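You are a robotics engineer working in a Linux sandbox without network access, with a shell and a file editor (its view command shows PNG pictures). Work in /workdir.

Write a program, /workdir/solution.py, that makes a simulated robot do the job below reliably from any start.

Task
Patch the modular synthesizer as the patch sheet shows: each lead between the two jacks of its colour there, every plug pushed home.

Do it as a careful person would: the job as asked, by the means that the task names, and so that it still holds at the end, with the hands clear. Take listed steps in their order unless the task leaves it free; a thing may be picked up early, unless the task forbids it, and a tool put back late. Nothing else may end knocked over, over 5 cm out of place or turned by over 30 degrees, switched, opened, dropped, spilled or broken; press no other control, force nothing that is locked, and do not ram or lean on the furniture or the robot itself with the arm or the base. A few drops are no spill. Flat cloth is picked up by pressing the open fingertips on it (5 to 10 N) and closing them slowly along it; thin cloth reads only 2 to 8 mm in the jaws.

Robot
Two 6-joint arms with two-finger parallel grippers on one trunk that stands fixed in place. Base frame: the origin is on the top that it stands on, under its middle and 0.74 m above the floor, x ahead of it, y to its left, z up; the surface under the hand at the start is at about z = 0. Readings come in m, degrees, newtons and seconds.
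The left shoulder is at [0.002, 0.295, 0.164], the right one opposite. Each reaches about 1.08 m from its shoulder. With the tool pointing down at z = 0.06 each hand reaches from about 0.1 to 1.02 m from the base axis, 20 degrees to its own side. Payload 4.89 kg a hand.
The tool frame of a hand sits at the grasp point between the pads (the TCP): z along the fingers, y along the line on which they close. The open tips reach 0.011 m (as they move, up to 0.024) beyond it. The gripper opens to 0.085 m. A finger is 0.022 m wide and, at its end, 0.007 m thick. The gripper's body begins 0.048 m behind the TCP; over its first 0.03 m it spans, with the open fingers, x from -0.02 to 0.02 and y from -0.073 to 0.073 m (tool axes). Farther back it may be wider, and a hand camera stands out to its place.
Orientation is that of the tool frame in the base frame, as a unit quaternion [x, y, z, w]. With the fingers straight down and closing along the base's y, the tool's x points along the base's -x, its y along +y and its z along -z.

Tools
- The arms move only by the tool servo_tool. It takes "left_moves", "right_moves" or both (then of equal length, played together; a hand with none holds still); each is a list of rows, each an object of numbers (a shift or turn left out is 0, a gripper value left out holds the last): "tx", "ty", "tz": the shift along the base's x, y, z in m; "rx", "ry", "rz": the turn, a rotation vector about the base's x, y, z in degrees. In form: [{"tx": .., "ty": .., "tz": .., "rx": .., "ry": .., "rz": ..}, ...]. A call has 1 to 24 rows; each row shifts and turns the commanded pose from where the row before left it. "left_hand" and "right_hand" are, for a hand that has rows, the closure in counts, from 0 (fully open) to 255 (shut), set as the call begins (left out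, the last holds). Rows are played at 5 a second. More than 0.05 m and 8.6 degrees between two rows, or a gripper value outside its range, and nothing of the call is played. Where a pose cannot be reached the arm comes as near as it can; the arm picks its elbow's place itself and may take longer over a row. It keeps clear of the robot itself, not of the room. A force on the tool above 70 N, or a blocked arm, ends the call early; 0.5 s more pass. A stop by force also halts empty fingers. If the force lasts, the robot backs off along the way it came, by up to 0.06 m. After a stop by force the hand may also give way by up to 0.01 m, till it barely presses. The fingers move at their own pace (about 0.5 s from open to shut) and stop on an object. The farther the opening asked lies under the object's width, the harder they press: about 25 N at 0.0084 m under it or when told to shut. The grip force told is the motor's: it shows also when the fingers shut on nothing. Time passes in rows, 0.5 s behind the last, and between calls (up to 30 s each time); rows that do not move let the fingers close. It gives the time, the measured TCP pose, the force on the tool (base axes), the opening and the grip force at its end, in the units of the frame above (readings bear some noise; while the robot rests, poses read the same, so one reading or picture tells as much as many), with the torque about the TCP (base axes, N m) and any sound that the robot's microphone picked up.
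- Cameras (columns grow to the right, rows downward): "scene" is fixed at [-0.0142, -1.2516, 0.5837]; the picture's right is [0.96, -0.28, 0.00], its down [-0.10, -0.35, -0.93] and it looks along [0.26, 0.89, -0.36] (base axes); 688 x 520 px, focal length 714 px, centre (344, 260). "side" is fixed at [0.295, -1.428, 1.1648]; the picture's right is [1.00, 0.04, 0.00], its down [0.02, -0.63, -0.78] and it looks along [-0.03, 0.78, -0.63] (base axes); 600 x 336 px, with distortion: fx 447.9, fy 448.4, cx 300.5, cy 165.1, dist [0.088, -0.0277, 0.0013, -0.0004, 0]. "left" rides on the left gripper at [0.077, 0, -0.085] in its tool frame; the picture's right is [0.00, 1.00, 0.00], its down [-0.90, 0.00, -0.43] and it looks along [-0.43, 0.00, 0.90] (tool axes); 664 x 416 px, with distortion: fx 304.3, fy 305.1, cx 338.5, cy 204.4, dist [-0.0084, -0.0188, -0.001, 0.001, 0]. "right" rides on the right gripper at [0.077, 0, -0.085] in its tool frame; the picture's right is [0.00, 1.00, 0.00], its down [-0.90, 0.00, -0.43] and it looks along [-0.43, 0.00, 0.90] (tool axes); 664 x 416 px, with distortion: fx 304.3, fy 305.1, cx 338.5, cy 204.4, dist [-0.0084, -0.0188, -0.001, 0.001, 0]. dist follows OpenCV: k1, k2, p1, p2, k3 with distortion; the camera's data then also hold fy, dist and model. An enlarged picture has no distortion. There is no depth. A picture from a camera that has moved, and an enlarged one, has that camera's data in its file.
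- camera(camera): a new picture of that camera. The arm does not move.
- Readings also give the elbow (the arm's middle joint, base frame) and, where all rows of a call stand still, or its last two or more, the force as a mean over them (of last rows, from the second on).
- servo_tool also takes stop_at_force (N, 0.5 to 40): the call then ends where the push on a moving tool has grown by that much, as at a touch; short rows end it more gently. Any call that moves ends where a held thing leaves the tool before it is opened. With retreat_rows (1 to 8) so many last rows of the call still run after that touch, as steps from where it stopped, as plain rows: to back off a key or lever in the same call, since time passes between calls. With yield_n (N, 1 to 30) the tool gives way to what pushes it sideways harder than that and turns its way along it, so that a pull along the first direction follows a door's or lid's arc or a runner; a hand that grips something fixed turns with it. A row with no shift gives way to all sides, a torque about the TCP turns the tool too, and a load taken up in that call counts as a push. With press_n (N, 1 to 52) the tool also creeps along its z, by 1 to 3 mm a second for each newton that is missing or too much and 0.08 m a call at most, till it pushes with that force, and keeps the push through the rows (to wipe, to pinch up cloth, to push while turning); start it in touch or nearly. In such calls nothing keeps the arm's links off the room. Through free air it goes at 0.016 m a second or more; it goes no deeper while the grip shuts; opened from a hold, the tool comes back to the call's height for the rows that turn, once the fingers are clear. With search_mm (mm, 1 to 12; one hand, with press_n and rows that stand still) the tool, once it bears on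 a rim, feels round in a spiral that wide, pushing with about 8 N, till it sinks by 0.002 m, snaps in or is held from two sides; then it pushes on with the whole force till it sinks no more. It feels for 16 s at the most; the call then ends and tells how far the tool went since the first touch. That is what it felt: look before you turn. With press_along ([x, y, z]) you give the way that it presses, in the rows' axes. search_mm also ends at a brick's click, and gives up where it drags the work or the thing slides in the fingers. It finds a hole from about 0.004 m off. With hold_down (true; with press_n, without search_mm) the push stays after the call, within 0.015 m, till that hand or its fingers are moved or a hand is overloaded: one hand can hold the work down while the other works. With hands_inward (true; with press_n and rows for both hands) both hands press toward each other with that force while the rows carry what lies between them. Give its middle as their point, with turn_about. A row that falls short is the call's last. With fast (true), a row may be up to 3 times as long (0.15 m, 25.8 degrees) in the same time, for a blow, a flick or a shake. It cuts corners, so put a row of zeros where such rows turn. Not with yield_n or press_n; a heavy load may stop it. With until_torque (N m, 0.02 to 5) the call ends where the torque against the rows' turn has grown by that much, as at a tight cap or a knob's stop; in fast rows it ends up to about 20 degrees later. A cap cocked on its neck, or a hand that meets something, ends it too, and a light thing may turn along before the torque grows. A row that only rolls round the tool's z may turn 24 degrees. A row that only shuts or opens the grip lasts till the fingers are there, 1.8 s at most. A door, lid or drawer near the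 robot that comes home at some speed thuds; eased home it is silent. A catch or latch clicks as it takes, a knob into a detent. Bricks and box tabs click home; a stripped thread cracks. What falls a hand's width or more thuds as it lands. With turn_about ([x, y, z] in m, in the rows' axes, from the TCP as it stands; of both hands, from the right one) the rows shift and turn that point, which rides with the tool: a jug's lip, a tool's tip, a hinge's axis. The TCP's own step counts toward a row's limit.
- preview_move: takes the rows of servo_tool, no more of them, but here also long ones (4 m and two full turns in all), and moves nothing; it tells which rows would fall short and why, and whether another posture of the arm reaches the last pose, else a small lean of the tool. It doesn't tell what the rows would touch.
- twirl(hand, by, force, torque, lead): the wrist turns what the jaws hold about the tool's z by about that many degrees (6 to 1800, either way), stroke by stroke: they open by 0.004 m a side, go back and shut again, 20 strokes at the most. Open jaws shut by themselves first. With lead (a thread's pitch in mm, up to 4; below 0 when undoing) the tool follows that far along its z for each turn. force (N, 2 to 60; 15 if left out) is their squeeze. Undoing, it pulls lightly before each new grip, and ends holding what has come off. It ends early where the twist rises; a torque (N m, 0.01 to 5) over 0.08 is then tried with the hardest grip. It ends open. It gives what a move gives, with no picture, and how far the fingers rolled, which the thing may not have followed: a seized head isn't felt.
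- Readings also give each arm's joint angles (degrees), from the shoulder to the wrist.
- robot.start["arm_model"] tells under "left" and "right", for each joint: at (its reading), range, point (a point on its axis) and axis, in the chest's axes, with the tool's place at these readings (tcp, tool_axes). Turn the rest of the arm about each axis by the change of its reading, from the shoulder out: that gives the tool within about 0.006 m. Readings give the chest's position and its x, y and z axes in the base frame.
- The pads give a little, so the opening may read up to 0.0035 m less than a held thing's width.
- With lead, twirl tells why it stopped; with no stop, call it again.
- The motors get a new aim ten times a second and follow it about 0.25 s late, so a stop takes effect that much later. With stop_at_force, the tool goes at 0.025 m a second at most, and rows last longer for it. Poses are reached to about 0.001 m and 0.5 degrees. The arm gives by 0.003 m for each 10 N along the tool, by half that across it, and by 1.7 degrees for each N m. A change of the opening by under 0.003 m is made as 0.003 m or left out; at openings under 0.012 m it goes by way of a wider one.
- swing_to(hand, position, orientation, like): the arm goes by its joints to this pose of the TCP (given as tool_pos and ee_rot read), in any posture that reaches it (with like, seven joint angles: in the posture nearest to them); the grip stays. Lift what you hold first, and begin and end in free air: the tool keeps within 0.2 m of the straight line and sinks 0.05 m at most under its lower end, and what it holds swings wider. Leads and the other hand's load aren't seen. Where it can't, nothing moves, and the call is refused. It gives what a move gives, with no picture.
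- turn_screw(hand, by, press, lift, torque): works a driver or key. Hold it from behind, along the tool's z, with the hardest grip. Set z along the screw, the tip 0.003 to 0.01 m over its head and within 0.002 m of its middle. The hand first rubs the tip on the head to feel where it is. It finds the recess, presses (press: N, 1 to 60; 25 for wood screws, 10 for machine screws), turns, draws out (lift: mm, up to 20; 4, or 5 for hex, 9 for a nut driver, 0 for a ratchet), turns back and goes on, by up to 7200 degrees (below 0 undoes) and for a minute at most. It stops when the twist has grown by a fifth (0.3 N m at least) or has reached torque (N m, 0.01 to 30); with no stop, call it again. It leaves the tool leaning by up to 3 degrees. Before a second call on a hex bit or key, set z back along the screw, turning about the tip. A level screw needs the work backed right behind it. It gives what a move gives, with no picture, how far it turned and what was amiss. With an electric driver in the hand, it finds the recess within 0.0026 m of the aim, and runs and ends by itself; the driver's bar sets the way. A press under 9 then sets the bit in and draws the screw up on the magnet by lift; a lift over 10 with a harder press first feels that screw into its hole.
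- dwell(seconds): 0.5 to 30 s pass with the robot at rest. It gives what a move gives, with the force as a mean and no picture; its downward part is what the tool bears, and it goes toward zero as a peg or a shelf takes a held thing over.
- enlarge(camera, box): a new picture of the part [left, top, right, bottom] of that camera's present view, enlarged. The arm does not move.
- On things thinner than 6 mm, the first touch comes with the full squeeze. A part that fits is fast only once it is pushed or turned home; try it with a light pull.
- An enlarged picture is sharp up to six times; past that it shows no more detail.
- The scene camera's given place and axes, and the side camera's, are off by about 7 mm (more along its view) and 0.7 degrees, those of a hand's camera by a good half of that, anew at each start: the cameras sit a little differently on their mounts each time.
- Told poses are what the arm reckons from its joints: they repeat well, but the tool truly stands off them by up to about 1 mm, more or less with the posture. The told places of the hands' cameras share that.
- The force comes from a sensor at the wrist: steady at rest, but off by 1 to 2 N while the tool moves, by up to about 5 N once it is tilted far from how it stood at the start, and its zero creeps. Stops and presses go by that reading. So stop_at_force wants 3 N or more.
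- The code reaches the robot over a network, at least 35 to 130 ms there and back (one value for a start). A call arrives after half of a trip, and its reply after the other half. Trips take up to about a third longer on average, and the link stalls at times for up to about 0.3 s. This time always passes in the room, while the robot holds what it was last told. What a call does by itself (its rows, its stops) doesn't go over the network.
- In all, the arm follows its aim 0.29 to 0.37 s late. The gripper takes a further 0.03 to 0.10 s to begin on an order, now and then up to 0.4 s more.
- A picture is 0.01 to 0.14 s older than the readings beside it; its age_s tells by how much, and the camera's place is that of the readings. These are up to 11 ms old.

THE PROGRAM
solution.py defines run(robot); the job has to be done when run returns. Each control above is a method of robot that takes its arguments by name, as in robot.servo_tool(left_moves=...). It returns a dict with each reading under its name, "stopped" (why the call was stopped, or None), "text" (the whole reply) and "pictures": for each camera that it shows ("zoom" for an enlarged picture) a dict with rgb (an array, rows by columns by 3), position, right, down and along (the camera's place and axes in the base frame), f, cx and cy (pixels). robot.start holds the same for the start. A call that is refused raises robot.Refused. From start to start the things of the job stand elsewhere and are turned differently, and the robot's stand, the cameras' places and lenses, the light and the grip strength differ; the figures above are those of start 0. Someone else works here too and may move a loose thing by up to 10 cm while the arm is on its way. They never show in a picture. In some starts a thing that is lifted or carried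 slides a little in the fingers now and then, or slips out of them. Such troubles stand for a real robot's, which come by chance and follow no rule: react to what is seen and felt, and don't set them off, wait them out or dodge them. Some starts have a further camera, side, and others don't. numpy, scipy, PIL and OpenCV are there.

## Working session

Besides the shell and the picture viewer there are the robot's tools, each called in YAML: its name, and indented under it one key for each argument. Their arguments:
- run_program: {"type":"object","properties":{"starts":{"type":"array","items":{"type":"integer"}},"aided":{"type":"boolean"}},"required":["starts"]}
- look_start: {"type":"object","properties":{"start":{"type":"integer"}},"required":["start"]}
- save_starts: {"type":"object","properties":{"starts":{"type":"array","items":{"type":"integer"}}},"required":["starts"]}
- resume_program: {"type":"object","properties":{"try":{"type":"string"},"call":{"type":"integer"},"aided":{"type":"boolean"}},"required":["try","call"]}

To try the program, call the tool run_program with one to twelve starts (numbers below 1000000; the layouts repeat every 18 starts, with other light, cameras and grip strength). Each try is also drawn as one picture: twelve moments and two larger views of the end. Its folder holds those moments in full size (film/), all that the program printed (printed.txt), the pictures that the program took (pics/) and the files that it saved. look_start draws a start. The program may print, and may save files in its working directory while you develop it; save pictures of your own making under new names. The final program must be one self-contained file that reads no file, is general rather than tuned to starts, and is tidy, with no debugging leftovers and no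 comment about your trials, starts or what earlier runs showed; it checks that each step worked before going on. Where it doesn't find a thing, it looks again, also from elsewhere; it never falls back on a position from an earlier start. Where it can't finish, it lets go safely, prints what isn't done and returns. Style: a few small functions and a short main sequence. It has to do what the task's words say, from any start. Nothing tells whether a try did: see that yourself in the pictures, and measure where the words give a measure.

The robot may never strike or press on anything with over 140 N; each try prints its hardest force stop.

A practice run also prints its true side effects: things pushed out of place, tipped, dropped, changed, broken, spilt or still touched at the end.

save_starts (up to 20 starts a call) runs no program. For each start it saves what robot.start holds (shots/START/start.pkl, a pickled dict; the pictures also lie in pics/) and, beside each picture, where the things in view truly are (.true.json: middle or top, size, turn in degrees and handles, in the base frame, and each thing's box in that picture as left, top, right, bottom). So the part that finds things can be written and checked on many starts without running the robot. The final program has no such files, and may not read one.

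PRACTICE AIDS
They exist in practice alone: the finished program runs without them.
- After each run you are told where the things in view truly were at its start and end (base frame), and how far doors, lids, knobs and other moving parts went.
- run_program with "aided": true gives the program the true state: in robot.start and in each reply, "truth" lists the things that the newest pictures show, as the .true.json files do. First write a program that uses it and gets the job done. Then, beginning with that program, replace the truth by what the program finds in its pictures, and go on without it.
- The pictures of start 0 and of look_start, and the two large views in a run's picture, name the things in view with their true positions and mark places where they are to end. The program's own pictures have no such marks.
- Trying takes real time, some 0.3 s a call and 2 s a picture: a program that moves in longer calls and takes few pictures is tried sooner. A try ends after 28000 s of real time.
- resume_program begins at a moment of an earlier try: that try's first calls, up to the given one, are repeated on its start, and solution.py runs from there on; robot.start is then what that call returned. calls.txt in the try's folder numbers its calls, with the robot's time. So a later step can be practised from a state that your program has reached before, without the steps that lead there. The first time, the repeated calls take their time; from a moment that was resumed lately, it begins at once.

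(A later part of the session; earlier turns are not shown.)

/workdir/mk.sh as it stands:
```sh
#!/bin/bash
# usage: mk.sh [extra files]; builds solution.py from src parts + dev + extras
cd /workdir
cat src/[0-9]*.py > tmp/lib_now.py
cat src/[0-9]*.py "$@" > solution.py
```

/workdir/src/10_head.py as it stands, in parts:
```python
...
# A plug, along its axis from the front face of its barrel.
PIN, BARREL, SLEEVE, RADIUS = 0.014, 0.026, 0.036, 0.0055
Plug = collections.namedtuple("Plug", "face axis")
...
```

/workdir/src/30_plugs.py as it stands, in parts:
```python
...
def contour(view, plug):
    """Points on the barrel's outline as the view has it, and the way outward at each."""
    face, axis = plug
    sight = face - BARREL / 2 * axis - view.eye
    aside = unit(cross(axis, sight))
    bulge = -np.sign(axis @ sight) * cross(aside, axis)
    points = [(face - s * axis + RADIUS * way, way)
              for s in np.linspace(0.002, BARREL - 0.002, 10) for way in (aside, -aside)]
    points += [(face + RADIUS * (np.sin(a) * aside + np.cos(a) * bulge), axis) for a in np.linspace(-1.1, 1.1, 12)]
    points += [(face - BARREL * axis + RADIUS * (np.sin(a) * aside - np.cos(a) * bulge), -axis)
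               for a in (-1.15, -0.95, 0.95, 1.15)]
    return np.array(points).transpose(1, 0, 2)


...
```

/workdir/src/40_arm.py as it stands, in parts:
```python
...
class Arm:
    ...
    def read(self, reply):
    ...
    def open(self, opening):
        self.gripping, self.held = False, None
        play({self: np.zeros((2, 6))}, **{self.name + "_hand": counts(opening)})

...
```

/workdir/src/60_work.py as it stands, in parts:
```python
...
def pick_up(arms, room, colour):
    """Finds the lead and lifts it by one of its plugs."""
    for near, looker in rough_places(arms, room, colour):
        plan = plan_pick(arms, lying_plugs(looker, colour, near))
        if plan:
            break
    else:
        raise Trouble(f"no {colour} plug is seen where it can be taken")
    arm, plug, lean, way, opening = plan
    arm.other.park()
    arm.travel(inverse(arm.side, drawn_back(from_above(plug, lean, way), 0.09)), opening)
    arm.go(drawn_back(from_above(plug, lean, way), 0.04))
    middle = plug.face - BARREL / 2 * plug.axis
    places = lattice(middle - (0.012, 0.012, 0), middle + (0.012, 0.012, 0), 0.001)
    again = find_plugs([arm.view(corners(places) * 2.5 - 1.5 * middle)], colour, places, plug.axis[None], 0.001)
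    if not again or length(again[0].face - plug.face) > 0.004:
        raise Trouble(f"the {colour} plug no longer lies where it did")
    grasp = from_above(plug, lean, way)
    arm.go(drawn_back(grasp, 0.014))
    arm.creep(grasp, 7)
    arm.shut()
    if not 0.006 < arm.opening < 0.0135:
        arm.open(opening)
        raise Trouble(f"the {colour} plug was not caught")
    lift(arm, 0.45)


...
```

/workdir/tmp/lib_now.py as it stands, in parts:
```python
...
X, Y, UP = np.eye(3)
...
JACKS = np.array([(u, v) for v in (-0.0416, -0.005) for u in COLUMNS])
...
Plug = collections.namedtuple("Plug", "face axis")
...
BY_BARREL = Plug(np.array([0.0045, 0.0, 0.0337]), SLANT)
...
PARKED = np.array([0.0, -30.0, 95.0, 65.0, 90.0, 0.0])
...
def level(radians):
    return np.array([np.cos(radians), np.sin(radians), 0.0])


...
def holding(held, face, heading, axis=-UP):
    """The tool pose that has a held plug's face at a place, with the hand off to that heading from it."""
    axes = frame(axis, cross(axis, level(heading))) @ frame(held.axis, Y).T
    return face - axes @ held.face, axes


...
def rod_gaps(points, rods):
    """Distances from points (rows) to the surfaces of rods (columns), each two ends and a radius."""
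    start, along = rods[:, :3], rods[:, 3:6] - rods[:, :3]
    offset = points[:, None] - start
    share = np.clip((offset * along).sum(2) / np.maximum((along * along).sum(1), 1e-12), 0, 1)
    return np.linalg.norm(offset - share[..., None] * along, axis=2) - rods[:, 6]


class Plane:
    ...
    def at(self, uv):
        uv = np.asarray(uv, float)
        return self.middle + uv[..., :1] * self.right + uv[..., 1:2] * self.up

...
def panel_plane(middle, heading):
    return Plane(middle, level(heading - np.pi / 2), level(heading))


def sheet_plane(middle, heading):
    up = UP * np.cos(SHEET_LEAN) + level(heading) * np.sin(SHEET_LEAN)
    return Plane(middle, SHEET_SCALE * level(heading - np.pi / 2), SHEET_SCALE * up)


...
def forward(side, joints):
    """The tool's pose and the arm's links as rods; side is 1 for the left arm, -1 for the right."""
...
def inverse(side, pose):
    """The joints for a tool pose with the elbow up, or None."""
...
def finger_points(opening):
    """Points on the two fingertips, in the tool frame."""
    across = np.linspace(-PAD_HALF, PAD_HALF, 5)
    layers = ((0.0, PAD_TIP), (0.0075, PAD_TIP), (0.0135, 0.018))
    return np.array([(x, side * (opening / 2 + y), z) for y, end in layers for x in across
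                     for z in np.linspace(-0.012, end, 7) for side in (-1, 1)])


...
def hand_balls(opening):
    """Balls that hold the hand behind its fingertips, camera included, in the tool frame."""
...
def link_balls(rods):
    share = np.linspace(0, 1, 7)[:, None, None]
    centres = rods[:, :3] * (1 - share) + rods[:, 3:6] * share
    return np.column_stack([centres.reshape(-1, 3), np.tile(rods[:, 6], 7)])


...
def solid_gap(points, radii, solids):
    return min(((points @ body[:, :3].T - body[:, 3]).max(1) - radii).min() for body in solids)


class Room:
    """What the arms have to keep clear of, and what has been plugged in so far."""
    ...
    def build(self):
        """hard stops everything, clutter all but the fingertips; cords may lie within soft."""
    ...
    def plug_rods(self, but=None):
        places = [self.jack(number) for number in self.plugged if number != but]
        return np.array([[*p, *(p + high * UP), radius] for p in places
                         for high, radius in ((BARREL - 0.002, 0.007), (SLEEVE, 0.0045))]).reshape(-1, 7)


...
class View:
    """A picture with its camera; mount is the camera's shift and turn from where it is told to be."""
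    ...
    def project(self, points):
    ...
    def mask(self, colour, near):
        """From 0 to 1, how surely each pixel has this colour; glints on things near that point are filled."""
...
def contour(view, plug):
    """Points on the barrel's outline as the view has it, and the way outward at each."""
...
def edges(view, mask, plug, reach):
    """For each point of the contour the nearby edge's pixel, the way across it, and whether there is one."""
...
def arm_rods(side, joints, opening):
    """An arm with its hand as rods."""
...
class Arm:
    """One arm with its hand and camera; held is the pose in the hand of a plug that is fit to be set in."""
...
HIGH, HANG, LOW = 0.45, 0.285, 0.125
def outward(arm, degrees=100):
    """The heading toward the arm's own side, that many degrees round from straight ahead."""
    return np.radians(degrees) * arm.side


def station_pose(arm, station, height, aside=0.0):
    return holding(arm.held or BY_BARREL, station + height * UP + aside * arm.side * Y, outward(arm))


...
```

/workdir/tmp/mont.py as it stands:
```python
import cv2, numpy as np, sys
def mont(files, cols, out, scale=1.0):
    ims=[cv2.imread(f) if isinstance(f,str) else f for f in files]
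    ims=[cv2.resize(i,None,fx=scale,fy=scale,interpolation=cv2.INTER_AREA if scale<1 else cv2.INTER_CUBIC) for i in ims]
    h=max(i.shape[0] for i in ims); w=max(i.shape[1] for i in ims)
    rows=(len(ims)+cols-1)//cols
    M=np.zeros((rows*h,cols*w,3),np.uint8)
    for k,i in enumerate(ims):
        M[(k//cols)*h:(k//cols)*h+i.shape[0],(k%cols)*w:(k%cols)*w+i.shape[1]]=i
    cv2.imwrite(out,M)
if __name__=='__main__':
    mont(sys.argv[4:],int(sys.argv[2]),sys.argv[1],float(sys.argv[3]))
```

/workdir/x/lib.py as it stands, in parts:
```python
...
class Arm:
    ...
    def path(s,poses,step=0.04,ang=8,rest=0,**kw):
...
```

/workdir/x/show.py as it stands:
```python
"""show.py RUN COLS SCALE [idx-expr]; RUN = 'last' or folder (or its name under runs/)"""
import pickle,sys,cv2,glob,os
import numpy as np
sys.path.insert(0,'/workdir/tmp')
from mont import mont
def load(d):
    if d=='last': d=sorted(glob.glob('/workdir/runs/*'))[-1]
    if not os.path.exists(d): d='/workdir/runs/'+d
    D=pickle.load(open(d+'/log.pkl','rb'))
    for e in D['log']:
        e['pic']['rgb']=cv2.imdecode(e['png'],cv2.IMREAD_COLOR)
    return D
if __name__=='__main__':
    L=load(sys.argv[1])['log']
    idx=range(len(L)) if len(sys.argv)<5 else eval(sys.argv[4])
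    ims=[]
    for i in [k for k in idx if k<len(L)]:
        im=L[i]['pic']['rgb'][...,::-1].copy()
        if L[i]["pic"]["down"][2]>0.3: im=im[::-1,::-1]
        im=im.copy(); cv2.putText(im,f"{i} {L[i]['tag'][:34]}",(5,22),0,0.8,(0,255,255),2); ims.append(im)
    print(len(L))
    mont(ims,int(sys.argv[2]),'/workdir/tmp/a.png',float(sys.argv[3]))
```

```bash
        face = in_room(arm.pose, arm.held).face - place
        if face[2] < 0.008 and length(face[:2]) < 0.006:
            return heading
        arm.go(shifted(arm.pose, 0.04 * UP))
    raise Trouble(f"the {colour} plug does not find jack {jack}")


def push_home(arm, jack, heading):
    """Lets go of the barrel and pushes the plug home by its shoulder."""
    face = in_room(arm.pose, arm.held).face
    arm.open(0.018)
    over = holding(BY_SHOULDER, face + 0.0025 * UP, heading)
    arm.go(shifted(arm.pose, (over[0] - arm.pose[0])[2] * UP), over, pace=0.1)
    arm.shut()
    home = holding(BY_SHOULDER, np.r_[face[:2], arm.room.panel.middle[2]], heading)
    pressed = 0.004 < arm.opening < 0.0095 and arm.creep(shifted(home, -0.016 * UP), 26)
    left = (arm.pose[0] - home[0])[2]
    arm.go(over, pace=0.2)
    arm.open(0.018)
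    arm.go(drawn_back(arm.pose, 0.06), pace=0.3)
    if not pressed or abs(left) > 0.0025:
        raise Trouble(f"the plug in jack {jack} did not go home")


def patch_lead(arms, room, colour, jacks):
    station = room.panel.at((JACKS[jacks, 0].mean(), -0.12)) * (1, 1, 0)
    station[0] = max(station[0], 0.15)
    if not any(arm.holds for arm in arms):
        pick_up(arms, room, colour)
    share_lead(next(arm for arm in arms if arm.holds), colour, station)
    move_both({arm: [station_pose(arm, station, LOW, 0.075)] for arm in arms})
    for arm, jack in sorted(zip(arms, jacks), key=lambda pair: pair[1]):
        heading = set_in(arm, jack, colour)
        room.plugged[jack] = colour
        push_home(arm, jack, heading)
        lift(arm, 0.22)
        arm.park()
E
python - <<'E'
p='/workdir/src/10_head.py'
s=open(p).read()
s=s.replace('''    def plug_rods(self''','''    def hides(self, eye, places):
        """Which of the places lie behind the sheet from there."""
        sheet = self.sheet
        front = cross(sheet.right, sheet.up)
        share = (sheet.middle - eye) @ front / ((places - eye) @ front)
        uv = (eye + share[:, None] * (places - eye) - sheet.middle) @ np.transpose([sheet.right, sheet.up])
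        return np.all(np.abs(uv / SHEET_SCALE ** 2 + (0, 0.028)) < (0.163, 0.116), axis=1) & (share > 0)

    def plug_rods(self''')
open(p,'w').write(s)
E
cat > src/dev.py <<'E'


# ================= dev only
import pickle, time, inspect
np.set_printoptions(precision=4, suppress=True, linewidth=200)
LOG = []
STATE = {}
LAST = {}
class Spy:
    def __init__(self, robot):
        self._r = robot; self.n = 0; self.Refused = robot.Refused; self.start = robot.start
    def __getattr__(self, name):
        f = getattr(self._r, name)
        def call(**kw):
            self.n += 1
            r = f(**kw)
            LAST['truth'] = r.get('truth'); LAST['n'] = self.n; LAST['t'] = r.get('time_s', LAST.get('t'))
            extra = [l for l in r['text'].splitlines() if l.startswith('heard') or 'went since' in l]
            if r.get('stopped') or extra: say('  call', name, [k for k in kw if not k.endswith('moves')], (r.get('stopped') or '')[:110], extra)
            return r
        return call
def say(*a):
    print(f"[{LAST.get('n')} t{LAST.get('t')} p{len(LOG)}]", *a)
def _wrap():
    plain = Arm.view
    def view(self, around=None):
        v = plain(self, around)
        tag = '/'.join([f.function for f in inspect.stack(0)[1:5] if f.function not in ('look', 'wrapped', '<lambda>')][:2])
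        ok, jpg = cv2.imencode('.png', v.rgb)
        LOG.append(dict(tag=tag, cam=self.name, pic={k: x for k, x in v.picture.items() if k != 'rgb'}, png=jpg, mount=self.mount.copy(), white=self.white.copy(),
                        tool=self.pose, opening=self.opening, truth=LAST.get('truth'), n=LAST.get('n'), t=LAST.get('t')))
        v.index = len(LOG) - 1
        return v
    Arm.view = view
    fp = find_plugs
    def find(views, colour, places, directions, *a, **k):
        r = fp(views, colour, places, directions, *a, **k)
        masks = [v.mask(colour, places.mean(0)) for v in views]
        sc = [float(likeness(views, masks, p.face[None], p.axis[None])[0]) for p in r]
        STATE.setdefault('finds', []).append(dict(views=[v.index for v in views], colour=colour, low=places.min(0), high=places.max(0), places=places if len(places) < 2000 else None, directions=directions, a=a, k=k, plugs=[tuple(p) for p in r], caller=inspect.stack(0)[1].function))
        out = []
        for p, s in zip(r, sc):
            tr = [t['centre'] for t in (LOG[views[-1].index]['truth'] or []) if t['name'] == colour + ' plug']
            c = p.face - 0.0105 * p.axis
            err = min((np.array(t) - c for t in tr), key=length) * 1000 if tr else None
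            out.append(f"{s:.2f} {p.face} {np.round(p.axis, 2)}" + (f" err {np.round(err, 1)}" if tr else ''))
        say(' find', inspect.stack(0)[1].function, colour, out)
        return r
    globals()['find_plugs'] = find
    def trace(name, after=None):
        f = globals()[name]
        def wrapped(*a, **k):
            try:
                r = f(*a, **k)
            except Trouble as e:
                say(name, 'TROUBLE', e); raise
            say(name, *(after(r, *a) if after else ()))
            return r
        globals()[name] = wrapped
    def hold(r, arm, c):
        h = arm.held
        return arm.name, r, round(arm.opening, 4), h and (np.round((h.face - BY_BARREL.face) * 1000, 1), round(np.degrees(np.arctan2(h.axis[0], h.axis[2])), 1), round(np.degrees(h.axis[1]), 1))
    trace('check_hold', hold)
    trace('plan_pick', lambda r, *a: (r and (r[0].name, r[1].face, r[2:]),))
    trace('pick_up'); trace('share_lead'); trace('plan_jack', lambda r, *a: (round(np.degrees(r)),))
    trace('set_in', lambda r, arm, jack, c: (arm.name, jack, np.round((in_room(arm.pose, arm.held).face - arm.room.jack(jack)) * 1000, 1)))
    trace('push_home'); trace('survey', lambda r, arms, room: (r, room.panel.middle, room.sheet.middle))
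    cr = Arm.creep
    def creep(self, pose, force):
        r = cr(self, pose, force)
        say(' creep', self.name, r, 'rest mm', np.round((self.pose[0] - pose[0]) * 1000, 1), 'F', self.force, 'w', self.opening)
        return r
    Arm.creep = creep
_wrap()
def plane_dict(p):
    return None if p is None else (p.middle, p.right, p.up)
def dump(room=None):
    if room is not None: STATE.update(panel=plane_dict(room.panel), sheet=plane_dict(room.sheet))
    pickle.dump(dict(log=LOG, **STATE), open('log.pkl', 'wb'))
E
cat > x/e5.py <<'E'
def run(robot):
    t=time.process_time()
    arms,room=wake(Spy(robot))
    try:
        patch=survey(arms,room)
        for colour in sorted(patch,key=lambda c:-JACKS[patch[c][0],0])[:1]:
            patch_lead(arms,room,colour,patch[colour])
    except Trouble as e:
        print('TROUBLE',e)
    finally:
        dump(room); print('cpu',time.process_time()-t)
E
./mk.sh src/dev.py x/e5.py; python -c "import solution"
cat > tmp/t4.py <<'E'
import sys; sys.path[:0]=['tmp','x']
from lib_now import *
from show import load
import glob,time
np.set_printoptions(precision=3, suppress=True, linewidth=220)
for d in sorted(glob.glob('runs/00[89]_*'))[:10]:
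    D=load(d); L=D['log']; panel=Plane(*D['panel']); sheet=Plane(*D['sheet']); M=dict(zip(('left','right'),D['mounts']))
    W={}
    for e in L:
        if 'calibrate' in e['tag']: W.setdefault(e['cam'],[]).append(print_hue(View(e['pic'],M[e['cam']],np.zeros(2)),panel))
    W={k:np.median(w,0) for k,w in W.items()}
    room=Room(); room.panel=panel; room.sheet=sheet
    out={}
    t=time.time()
    for e in L:
        v=View(e['pic'],M[e['cam']],W[e['cam']])
        if e['tag'].startswith('locate_sheet'):
            r=read_sheet(v,match_panel(v,[sheet],0.33,0.15,0.001)[1]); print(d,r and {k:tuple(map(int,x)) for k,x in r.items()})
        if e['tag'].startswith('look_from/run') and v.rgb.shape[0]==415:
            tg=v.eye+v.axes[2]*0
            pl=lattice((-0.1,-0.6,RADIUS),(0.7,0.55,RADIUS),0.0015); pl=pl[v.shows(pl)]; pl=pl[~room.hides(v.eye,pl)]
            for c in HUES:
                for p in find_plugs([v],c,pl,pointing([0],10),0.0002,0.4):
                    out.setdefault(c,[]).append(f"{likeness([v],[v.mask(c,p.face)],p.face[None],p.axis[None])[0]:.2f}@{p.face[0]-.0105*p.axis[0]:.3f},{p.face[1]-.0105*p.axis[1]:.3f}")
    if d[-2:] in('19','22','21'): print(out,time.time()-t)
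E
python tmp/t4.py
```

```text
runs/008_start0 {'red': (0, 12), 'yellow': (1, 16), 'orange': (6, 19), 'purple': (7, 15), 'blue': (2, 14), 'green': (4, 18)}
runs/008_start14 {'red': (0, 12), 'yellow': (1, 16), 'orange': (6, 19), 'purple': (7, 15), 'blue': (2, 14), 'green': (4, 18)}
runs/009_start19 {'red': (0, 12), 'yellow': (1, 16), 'orange': (6, 19), 'purple': (7, 15), 'blue': (2, 14), 'green': (4, 18)}
{'yellow': ['1.00@0.246,-0.265', '1.00@0.214,-0.289'], 'green': ['1.00@0.202,-0.185', '1.00@0.242,-0.182'], 'purple': ['1.00@0.389,-0.298', '1.00@0.429,-0.296'], 'blue': ['1.00@0.498,-0.302', '0.99@0.458,-0.302'], 'red': ['1.00@0.212,0.087', '1.00@0.252,0.085', '1.00@0.252,0.085'], 'orange': ['1.00@0.444,0.173', '0.97@0.409,0.154']} 2.3365049362182617
runs/009_start20 {'red': (0, 12), 'yellow': (1, 16), 'orange': (6, 19), 'purple': (7, 15), 'blue': (2, 14), 'green': (4, 18)}
runs/009_start21 {'red': (0, 12), 'yellow': (1, 16), 'orange': (6, 19), 'purple': (7, 15), 'blue': (2, 14), 'green': (4, 18)}
{'yellow': ['1.00@0.169,-0.123', '1.00@0.205,-0.108'], 'purple': ['1.00@0.336,-0.198', '1.00@0.337,-0.198', '1.00@0.377,-0.201'], 'green': ['1.00@0.246,-0.186', '1.00@0.285,-0.177'], 'blue': ['1.00@0.474,-0.207', '0.99@0.435,-0.201'], 'red': ['0.99@0.110,0.170', '0.98@0.144,0.150'], 'orange': ['0.97@0.235,0.235', '0.94@0.274,0.244', '1.00@0.274,0.244']} 2.063523530960083
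runs/009_start22 {'red': (0, 12), 'yellow': (1, 16), 'orange': (6, 19), 'purple': (7, 15), 'blue': (2, 14), 'green': (4, 18)}
{'yellow': ['1.00@0.171,-0.138', '1.00@0.206,-0.119'], 'green': ['1.00@0.304,-0.143', '1.00@0.266,-0.146', '1.00@0.305,-0.143'], 'purple': ['1.00@0.376,-0.154', '1.00@0.335,-0.150'], 'blue': ['0.99@0.500,-0.122', '0.99@0.460,-0.124'], 'red': ['1.00@0.306,0.282', '1.00@0.267,0.289', '1.00@0.269,0.290', '1.00@0.308,0.283'], 'orange': ['1.00@0.433,0.247', '1.00@0.472,0.255']} 2.354005813598633
runs/009_start23 {'red': (0, 12), 'yellow': (1, 16), 'orange': (6, 19), 'purple': (7, 15), 'blue': (2, 14), 'green': (4, 18)}
runs/009_start24 {'red': (0, 12), 'yellow': (1, 16), 'orange': (6, 19), 'purple': (7, 15), 'blue': (2, 14), 'green': (4, 18)}
runs/009_start25 {'red': (0, 12), 'yellow': (1, 16), 'orange': (6, 19), 'purple': (7, 15), 'blue': (2, 14), 'green': (4, 18)}
runs/009_start26 {'red': (0, 12), 'yellow': (1, 16), 'orange': (6, 19), 'purple': (7, 15), 'blue': (2, 14), 'green': (4, 18)}
```

run_program:
  starts: [0]
  aided: true

```text
start 0: the program ran to its end; ended at 94 s after 52 calls; force stops 0; side effects: none; picture: runs/010_start0/film.png
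truly, at the start (base frame, m): red patch lead middle [0.156, 0.16, 0.003]; yellow patch lead middle [0.265, -0.345, 0.003]; yellow plug middle [0.207, -0.272, 0.006], turned -169.0 degrees; yellow plug middle [0.241, -0.25, 0.006], turned 42.0 degrees; blue patch lead middle [0.482, -0.374, 0.003]; blue plug middle [0.496, -0.278, 0.006], turned 60.0 degrees; blue plug middle [0.534, -0.292, 0.006], turned 131.0 degrees; green patch lead middle [0.373, -0.461, 0.003]; green plug middle [0.31, -0.387, 0.006], turned 169.0 degrees; green plug middle [0.345, -0.368, 0.006], turned -172.0 degrees; orange patch lead middle [0.398, 0.259, 0.003]; orange plug middle [0.382, 0.164, 0.006], turned -1.0 degrees; purple patch lead middle [0.381, -0.389, 0.007]; purple plug middle [0.353, -0.296, 0.006], turned 175.0 degrees; purple plug middle [0.393, -0.295, 0.006], turned 23.0 degrees; patch sheet middle [0.594, 0.02, 0.133], turned -84.0 degrees
truly, at the end (base frame, m): red patch lead middle [0.156, 0.16, 0.003]; red plug middle [0.139, 0.064, 0.006], turned 143.0 degrees; red plug middle [0.179, 0.066, 0.006], turned 149.0 degrees; yellow patch lead middle [0.265, -0.345, 0.003]; yellow plug middle [0.207, -0.272, 0.006], turned -169.0 degrees; yellow plug middle [0.241, -0.25, 0.006], turned 42.0 degrees; blue patch lead middle [0.482, -0.374, 0.003]; blue plug middle [0.496, -0.278, 0.006], turned 60.0 degrees; blue plug middle [0.534, -0.292, 0.006], turned 131.0 degrees; green patch lead middle [0.373, -0.461, 0.003]; green plug middle [0.31, -0.387, 0.006], turned 169.0 degrees; green plug middle [0.345, -0.368, 0.006], turned -172.0 degrees; orange patch lead middle [0.398, 0.259, 0.003]; orange plug middle [0.345, 0.178, 0.006], turned 110.0 degrees; orange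 plug middle [0.382, 0.164, 0.006], turned -1.0 degrees; purple patch lead middle [0.381, -0.389, 0.007]
[34 t62.5 p14] survey {'red': [np.int64(0), np.int64(12)], 'yellow': [np.int64(1), np.int64(16)], 'orange': [np.int64(6), np.int64(19)], 'purple': [np.int64(15), np.int64(7)], 'blue': [np.int64(2), np.int64(14)], 'green': [np.int64(4), np.int64(18)]} [ 0.3681 -0.0994  0.0486] [0.5926 0.0196 0.1635]
[36 t68.4 p15]  find rough_places orange []
[38 t70.9 p16]  find rough_places orange []
[41 t76.4 p17]  find rough_places orange []
[43 t79.1 p18]  find rough_places orange ['1.00 [0.3781 0.1541 0.0055] [-0.38 -0.93 -0.01] err [-0.   0.2  0.4]', '0.99 [0.3413 0.1686 0.0055] [-0.37 -0.93 -0.01] err [-0.1 -0.4  0.4]', '0.78 [0.3391 0.1641 0.0055] [-0.29 -0.83  0.47] err [2.9 5.2 5.5]']
[49 t87.5 p21]  find lying_plugs orange ['1.00 [0.341  0.1684 0.0041] [-0.38 -0.92 -0.1 ] err [ 0.  -0.1  0.8]', '1.00 [0.3779 0.1539 0.0042] [-0.37 -0.92 -0.11] err [0.2 0.4 0.7]']
[49 t87.5 p21] plan_pick ('left', array([0.341 , 0.1684, 0.0041]), (0, 1, 0.024))
[52 t94.3 p22]  find pick_up orange ['1.00 [ 0.3393  0.1661 -0.0004] [-0.37 -0.93 -0.04] err [1.9 2.1 6.1]']
[52 t94.3 p22] pick_up TROUBLE the orange plug no longer lies where it did
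TROUBLE the orange plug no longer lies where it did
cpu 8.171211778
```

```bash
cd /workdir && python x/show.py last 2 1.0 "[18,19,21,20+1]"; python - <<'E'
import sys; sys.path[:0]=['/workdir/tmp','/workdir/x']
from lib_now import *
from show import load
from mont import mont
D=load('last'); L=D['log']
ims=[]
for f in D['finds'][-2:]:
    for i in f['views'][-2:]:
        e=L[i]; v=View(e['pic'],e['mount'],e['white'])
        im=v.rgb[...,::-1].copy(); m=v.mask(f['colour'],f['plugs'][0][0])
        for p in f['plugs']:
            p=Plug(*p)
            for q in v.project(contour(v,p)[0]): cv2.circle(im,tuple(np.int32(np.round(q*16))),12,(255,0,0),-1,cv2.LINE_AA,4)
            fo,ac,se=edges(v,m,p,0.0012)
            for q in fo[se]: cv2.circle(im,tuple(np.int32(np.round(q*16))),12,(0,255,0),-1,cv2.LINE_AA,4)
        ims.append(im)
ims.append(np.uint8(np.dstack([m]*3)*255))
mont(ims,2,'/workdir/tmp/a.png',1.0)
E
```

```text
22
```

View /workdir/tmp/a.png

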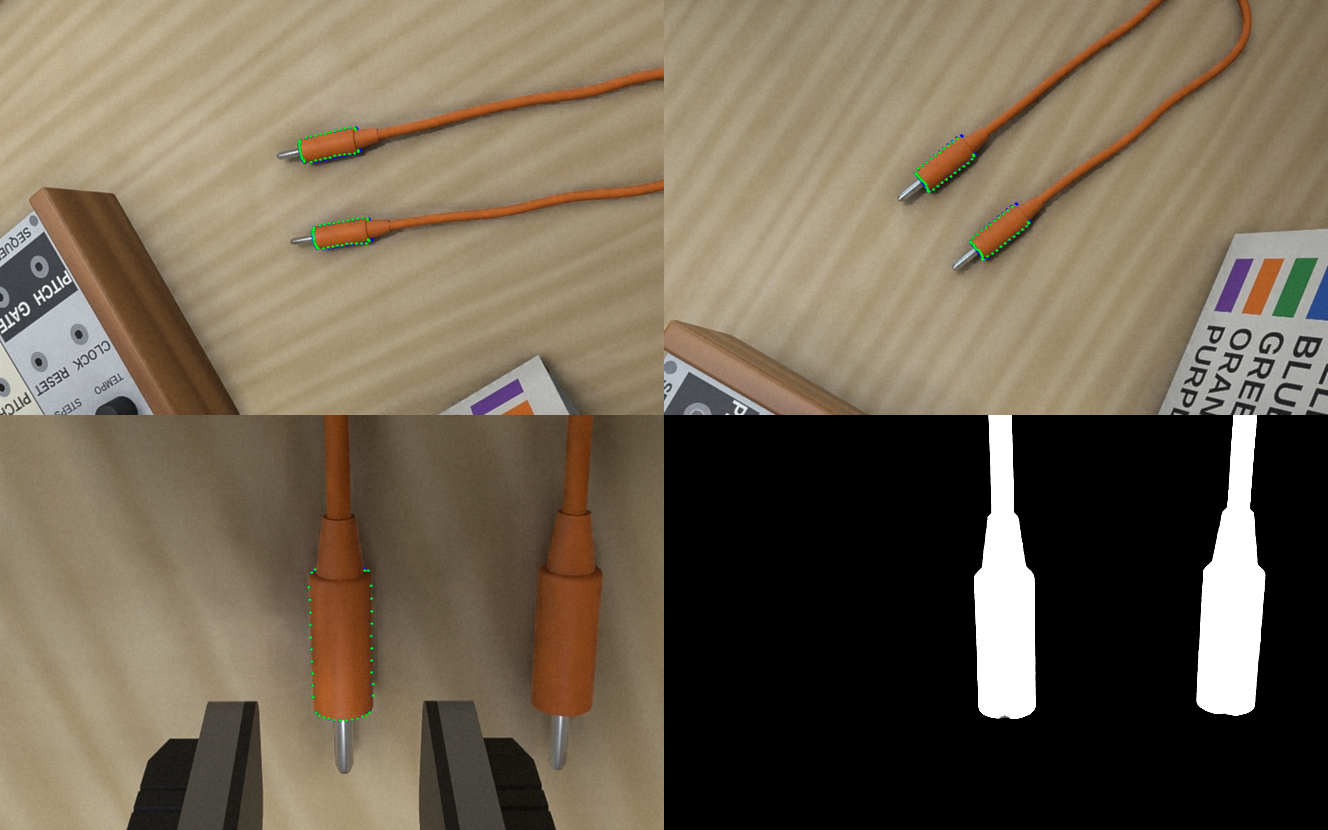

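```bash
cd /workdir && cat > tmp/ed.py <<'E'
def sub(p,a,b,n=1):
    p='/workdir/src/'+p if '/' not in p else p
    s=open(p).read(); assert s.count(a)>=1,(p,a); open(p,'w').write(s.replace(a,b) if n==0 else s.replace(a,b,n))
E
python - <<'E'
import sys; sys.path.insert(0,'/workdir/tmp')
from ed import sub
sub('10_head.py','PIN, BARREL, SLEEVE, RADIUS = 0.014, 0.026, 0.036, 0.0055','PIN, BARREL, SLEEVE, RADIUS, FACE_RADIUS = 0.014, 0.026, 0.036, 0.0055, 0.0047')
sub('30_plugs.py','''    points += [(face + RADIUS * (np.sin(a) * aside + np.cos(a) * bulge), axis) for a in np.linspace(-1.1, 1.1, 12)]
    points += [(face - BARREL * axis + RADIUS * (np.sin(a) * aside - np.cos(a) * bulge), -axis)
               for a in (-1.15, -0.95, 0.95, 1.15)]
''','''    points += [(face + FACE_RADIUS * (np.sin(a) * aside + np.cos(a) * bulge), axis)
               for a in np.linspace(-1.1, 1.1, 12)]
''')
sub('60_work.py','colour, places, plug.axis[None], 0.001)','colour, places, plug.axis[None],\n                       np.array([0.003, 0.003, 0.0001]))')
E
./mk.sh src/dev.py x/e5.py
```

```text
(no output)
```

run_program:
  starts: [0]
  aided: true

```text
start 0: the program ran to its end; ended at 119 s after 59 calls; force stops 0; side effects: mod orange b is still touched; picture: runs/011_start0/film.png
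truly, at the start (base frame, m): red patch lead middle [0.156, 0.16, 0.003]; yellow patch lead middle [0.265, -0.345, 0.003]; yellow plug middle [0.207, -0.272, 0.006], turned -169.0 degrees; yellow plug middle [0.241, -0.25, 0.006], turned 42.0 degrees; blue patch lead middle [0.482, -0.374, 0.003]; blue plug middle [0.496, -0.278, 0.006], turned 60.0 degrees; blue plug middle [0.534, -0.292, 0.006], turned 131.0 degrees; green patch lead middle [0.373, -0.461, 0.003]; green plug middle [0.31, -0.387, 0.006], turned 169.0 degrees; green plug middle [0.345, -0.368, 0.006], turned -172.0 degrees; orange patch lead middle [0.398, 0.259, 0.003]; orange plug middle [0.382, 0.164, 0.006], turned -1.0 degrees; purple patch lead middle [0.381, -0.389, 0.007]; purple plug middle [0.353, -0.296, 0.006], turned 175.0 degrees; purple plug middle [0.393, -0.295, 0.006], turned 23.0 degrees; patch sheet middle [0.594, 0.02, 0.133], turned -84.0 degrees
truly, at the end (base frame, m): red patch lead middle [0.156, 0.16, 0.003]; red plug middle [0.139, 0.064, 0.006], turned 143.0 degrees; red plug middle [0.179, 0.066, 0.006], turned 149.0 degrees; yellow patch lead middle [0.265, -0.345, 0.003]; yellow plug middle [0.207, -0.272, 0.006], turned -169.0 degrees; yellow plug middle [0.241, -0.25, 0.006], turned 42.0 degrees; blue patch lead middle [0.482, -0.374, 0.003]; blue plug middle [0.496, -0.278, 0.006], turned 60.0 degrees; blue plug middle [0.534, -0.292, 0.006], turned 131.0 degrees; green patch lead middle [0.373, -0.461, 0.003]; green plug middle [0.31, -0.387, 0.006], turned 169.0 degrees; green plug middle [0.345, -0.368, 0.006], turned -172.0 degrees; orange patch lead middle [0.261, -0.255, 0.368]; orange plug middle [0.289, -0.253, 0.207], turned -50.0 degrees; orange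 plug middle [0.246, -0.182, 0.461], turned 106.0 degrees; purple patch lead middle [0.381, -0.389, 0.007]
[34 t63.0 p14] survey {'red': [np.int64(0), np.int64(12)], 'yellow': [np.int64(1), np.int64(16)], 'orange': [np.int64(6), np.int64(19)], 'purple': [np.int64(15), np.int64(7)], 'blue': [np.int64(2), np.int64(14)], 'green': [np.int64(4), np.int64(18)]} [ 0.368  -0.0995  0.0485] [0.5929 0.0196 0.1635]
[36 t68.9 p15]  find rough_places orange []
[38 t71.6 p16]  find rough_places orange []
[41 t77.1 p17]  find rough_places orange []
[43 t79.8 p18]  find rough_places orange ['1.00 [0.3781 0.1543 0.0055] [-0.38 -0.93  0.02] err [-0.1 -0.   0.7]', '0.99 [0.3409 0.1694 0.0055] [-0.38 -0.92  0.13] err [ 0.1 -1.1  1.9]']
[49 t88.0 p21]  find lying_plugs orange ['1.00 [0.3777 0.1541 0.0064] [-0.37 -0.93 -0.  ] err [ 0.3  0.2 -0.4]', '1.00 [0.341  0.1685 0.0057] [-0.37 -0.93 -0.03] err [ 0.1 -0.2  0. ]']
[49 t88.0 p21] plan_pick ('left', array([0.3777, 0.1541, 0.0064]), (0, -1, 0.024))
[53 t98.3 p22]  find pick_up orange ['0.99 [0.3769 0.1527 0.0064] [-0.36 -0.93 -0.06] err [ 1.3  1.5 -1.1]']
[55 t101.6 p22]  creep left False rest mm [-0.3 -0.1 -0.3] F [ 0.5  0.3 -0.4] w 0.0229
[57 t108.1 p22] pick_up
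[59 t119.3 p22] share_lead TROUBLE the right arm finds no free way
TROUBLE the right arm finds no free way
cpu 11.451674087999999
```

```bash
cd /workdir && cat > tmp/off.py <<'E'
import sys; sys.path[:0]=['/workdir/tmp','/workdir/x']
from lib_now import *
import lib_now as M
np.set_printoptions(precision=4, suppress=True, linewidth=220)
def fake(px=0.368,py=-0.1,sheet=(0.2,0.05,0)):
    room=Room(); room.panel=panel_plane((px,py,0.049),0); room.sheet=sheet_plane((px+sheet[0],py+sheet[1],0.1635),sheet[2]); room.build()
    arms=[]
    for side in (1,-1):
        a=Arm.__new__(Arm); a.side=side; a.room=room; a.name='left' if side>0 else 'right'; a.held=None; a.gripping=False; a.opening=0.0; arms.append(a); put(a,PARKED)
    arms[0].other,arms[1].other=arms[::-1]
    return arms,room
def put(a,j,opening=0.0):
    a.joints=np.array(j,float); a.pose=forward(a.side,a.joints)[0]; a.opening=opening; a.rods=arm_rods(a.side,a.joints,round(opening,2))
def parts(self,joints,opening,travelling=False):
    room = self.room
    (place, axes), rods = forward(self.side, joints)
    tips = place + finger_points(opening) @ axes.T
    hand = hand_balls(opening)
    hand = np.column_stack([place + hand[:, :3] @ axes.T, hand[:, 3]])
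    links = link_balls(rods[3:]) + (0, 0, 0, 0.012)
    balls = np.vstack([hand, links])
    solids = room.hard + (room.soft if travelling else [])
    fixed = np.vstack([room.rods, room.plug_rods()])
    robot = np.vstack([self.other.rods, room.MAST, rods[:2]])
    g=rod_gaps(balls[:, :3], robot)-balls[:,3:]
    return dict(tipsolid=solid_gap(tips, 0, solids), ballsolid=solid_gap(balls[:, :3], balls[:, 3], solids + room.clutter),
               tipfixed=rod_gaps(tips, fixed).min(), tiprobot=rod_gaps(tips[::7], robot).min() - 0.02,
               handfixed=(rod_gaps(hand[:, :3], fixed).min(1) - hand[:, 3]).min(),
               ballrobot=g.min() - 0.015,
               handself=(rod_gaps(hand[:, :3], rods[2:5]).min(1) - hand[:, 3]).min() - 0.01,
               linkself=(rod_gaps(links[:, :3], rods[2:3]).min(1) - links[:, 3]).reshape(7, -1)[:, 3:].min())
def worst(a,j,o,t=False):
    if j is None: return None
    p=parts(a,j,o,t); k=min(p,key=p.get); return k,round(float(p[k]),4)
E
cat > tmp/t5.py <<'E'
from off import *
arms,room=fake()
L,R=arms
st=room.panel.at((JACKS[[6,19],0].mean(),-0.12))*(1,1,0)
put(L,inverse(1,station_pose(L,st,HIGH)),0.011); print(L.joints, forward(-1,PARKED)[0][0])
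mid=st+(HIGH-HANG)*UP; h=outward(R,78)
g=inverse(-1,holding(BY_BARREL,mid+0.085*level(h),h)); print(g)
for t in np.linspace(0,1,6): print(worst(R,PARKED+(g-PARKED)*t,0.04,True))
E
cd tmp; python t5.py
```

```text
[ 54.5839  -1.1162  85.8394 117.0341  75.7489 -21.2682] [ 0.3028 -0.286   0.4557]
[ -35.3104  -41.5889  137.8403   69.0175   67.1139 -142.9247]
('ballrobot', 0.0247)
('ballrobot', 0.0099)
('ballrobot', 0.0356)
('ballrobot', 0.0747)
('ballrobot', 0.047)
('ballrobot', 0.0022)
```

```bash
cd /workdir && tail -4 runs/011_start0/calls.txt | cut -c1-200; cat > x/e6.py <<'E'
def run(robot):
    for k in range(40):
        r=robot.dwell(seconds=0.5 if k%8 else 0.5+k/8)
        tr=r.get('truth')
        if not tr: tr=robot.camera(camera='scene')['truth']
        print(r['time_s'],[t['centre'] for t in tr if t['name']=='orange plug'])
E
./mk.sh x/e6.py
```

```text
56 103.0 s servo_tool
57 108.1 s servo_tool
58 113.8 s servo_tool
59 119.3 s servo_tool
```

resume_program:
  try: "runs/011_start0"
  call: 59
  aided: true

```text
start 0: the program ran to its end; ended at 172 s after 40 calls; force stops 0; side effects: mod orange b is still touched; picture: runs/012_start0/film.png
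truly, at the start (base frame, m): red patch lead middle [0.156, 0.16, 0.003]; yellow patch lead middle [0.265, -0.345, 0.003]; yellow plug middle [0.207, -0.272, 0.006], turned -169.0 degrees; yellow plug middle [0.241, -0.25, 0.006], turned 42.0 degrees; blue patch lead middle [0.482, -0.374, 0.003]; blue plug middle [0.496, -0.278, 0.006], turned 60.0 degrees; blue plug middle [0.534, -0.292, 0.006], turned 131.0 degrees; green patch lead middle [0.373, -0.461, 0.003]; green plug middle [0.31, -0.387, 0.006], turned 169.0 degrees; green plug middle [0.345, -0.368, 0.006], turned -172.0 degrees; orange patch lead middle [0.398, 0.259, 0.003]; orange plug middle [0.382, 0.164, 0.006], turned -1.0 degrees; purple patch lead middle [0.381, -0.389, 0.007]; purple plug middle [0.353, -0.296, 0.006], turned 175.0 degrees; purple plug middle [0.393, -0.295, 0.006], turned 23.0 degrees; patch sheet middle [0.594, 0.02, 0.133], turned -84.0 degrees
truly, at the end (base frame, m): red patch lead middle [0.156, 0.16, 0.003]; red plug middle [0.139, 0.064, 0.006], turned 143.0 degrees; red plug middle [0.179, 0.066, 0.006], turned 149.0 degrees; yellow patch lead middle [0.265, -0.345, 0.003]; yellow plug middle [0.207, -0.272, 0.006], turned -169.0 degrees; yellow plug middle [0.241, -0.25, 0.006], turned 42.0 degrees; blue patch lead middle [0.482, -0.374, 0.003]; blue plug middle [0.496, -0.278, 0.006], turned 60.0 degrees; blue plug middle [0.534, -0.292, 0.006], turned 131.0 degrees; green patch lead middle [0.373, -0.461, 0.003]; green plug middle [0.31, -0.387, 0.006], turned 169.0 degrees; green plug middle [0.345, -0.368, 0.006], turned -172.0 degrees; orange patch lead middle [0.257, -0.253, 0.367]; orange plug middle [0.279, -0.253, 0.205], turned -52.0 degrees; orange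 plug middle [0.246, -0.182, 0.461], turned 106.0 degrees; purple patch lead middle [0.381, -0.389, 0.007]
120.4 [[0.246, -0.182, 0.461]]
121.4 [[0.246, -0.182, 0.461]]
122.5 [[0.246, -0.182, 0.461]]
123.5 [[0.246, -0.182, 0.461]]
124.6 [[0.246, -0.182, 0.461]]
125.7 [[0.246, -0.182, 0.461]]
126.7 [[0.246, -0.182, 0.461]]
127.8 [[0.246, -0.182, 0.461]]
129.9 [[0.246, -0.182, 0.461]]
130.9 [[0.246, -0.182, 0.461]]
132.0 [[0.246, -0.182, 0.461]]
133.1 [[0.246, -0.182, 0.461]]
134.1 [[0.246, -0.182, 0.461]]
135.2 [[0.246, -0.182, 0.461]]
136.2 [[0.246, -0.182, 0.461]]
137.3 [[0.246, -0.182, 0.461]]
140.4 [[0.246, -0.182, 0.461]]
141.4 [[0.246, -0.182, 0.461]]
142.5 [[0.246, -0.182, 0.461]]
143.6 [[0.246, -0.182, 0.461]]
144.6 [[0.246, -0.182, 0.461]]
145.7 [[0.246, -0.182, 0.461]]
146.7 [[0.246, -0.182, 0.461]]
147.8 [[0.246, -0.182, 0.461]]
151.9 [[0.246, -0.182, 0.461]]
152.9 [[0.246, -0.182, 0.461]]
154.0 [[0.246, -0.182, 0.461]]
155.1 [[0.246, -0.182, 0.461]]
156.1 [[0.246, -0.182, 0.461]]
157.2 [[0.246, -0.182, 0.461]]
158.2 [[0.246, -0.182, 0.461]]
159.3 [[0.246, -0.182, 0.461]]
164.4 [[0.246, -0.182, 0.461]]
165.4 [[0.246, -0.182, 0.461]]
166.5 [[0.246, -0.182, 0.461]]
167.6 [[0.246, -0.182, 0.461]]
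168.6 [[0.246, -0.182, 0.461]]
169.7 [[0.246, -0.182, 0.461]]
170.7 [[0.246, -0.182, 0.461]]
171.8 [[0.246, -0.182, 0.461]]
```

```bash
cd /workdir && ls runs/012_start0/film | tail -5; python tmp/mont.py tmp/a.png 2 1.0 $(ls runs/012_start0/film/* | tail -2)
```

```text
07_98s.png
08_119s.png
09_140s.png
10_156s.png
11_172s.png
```

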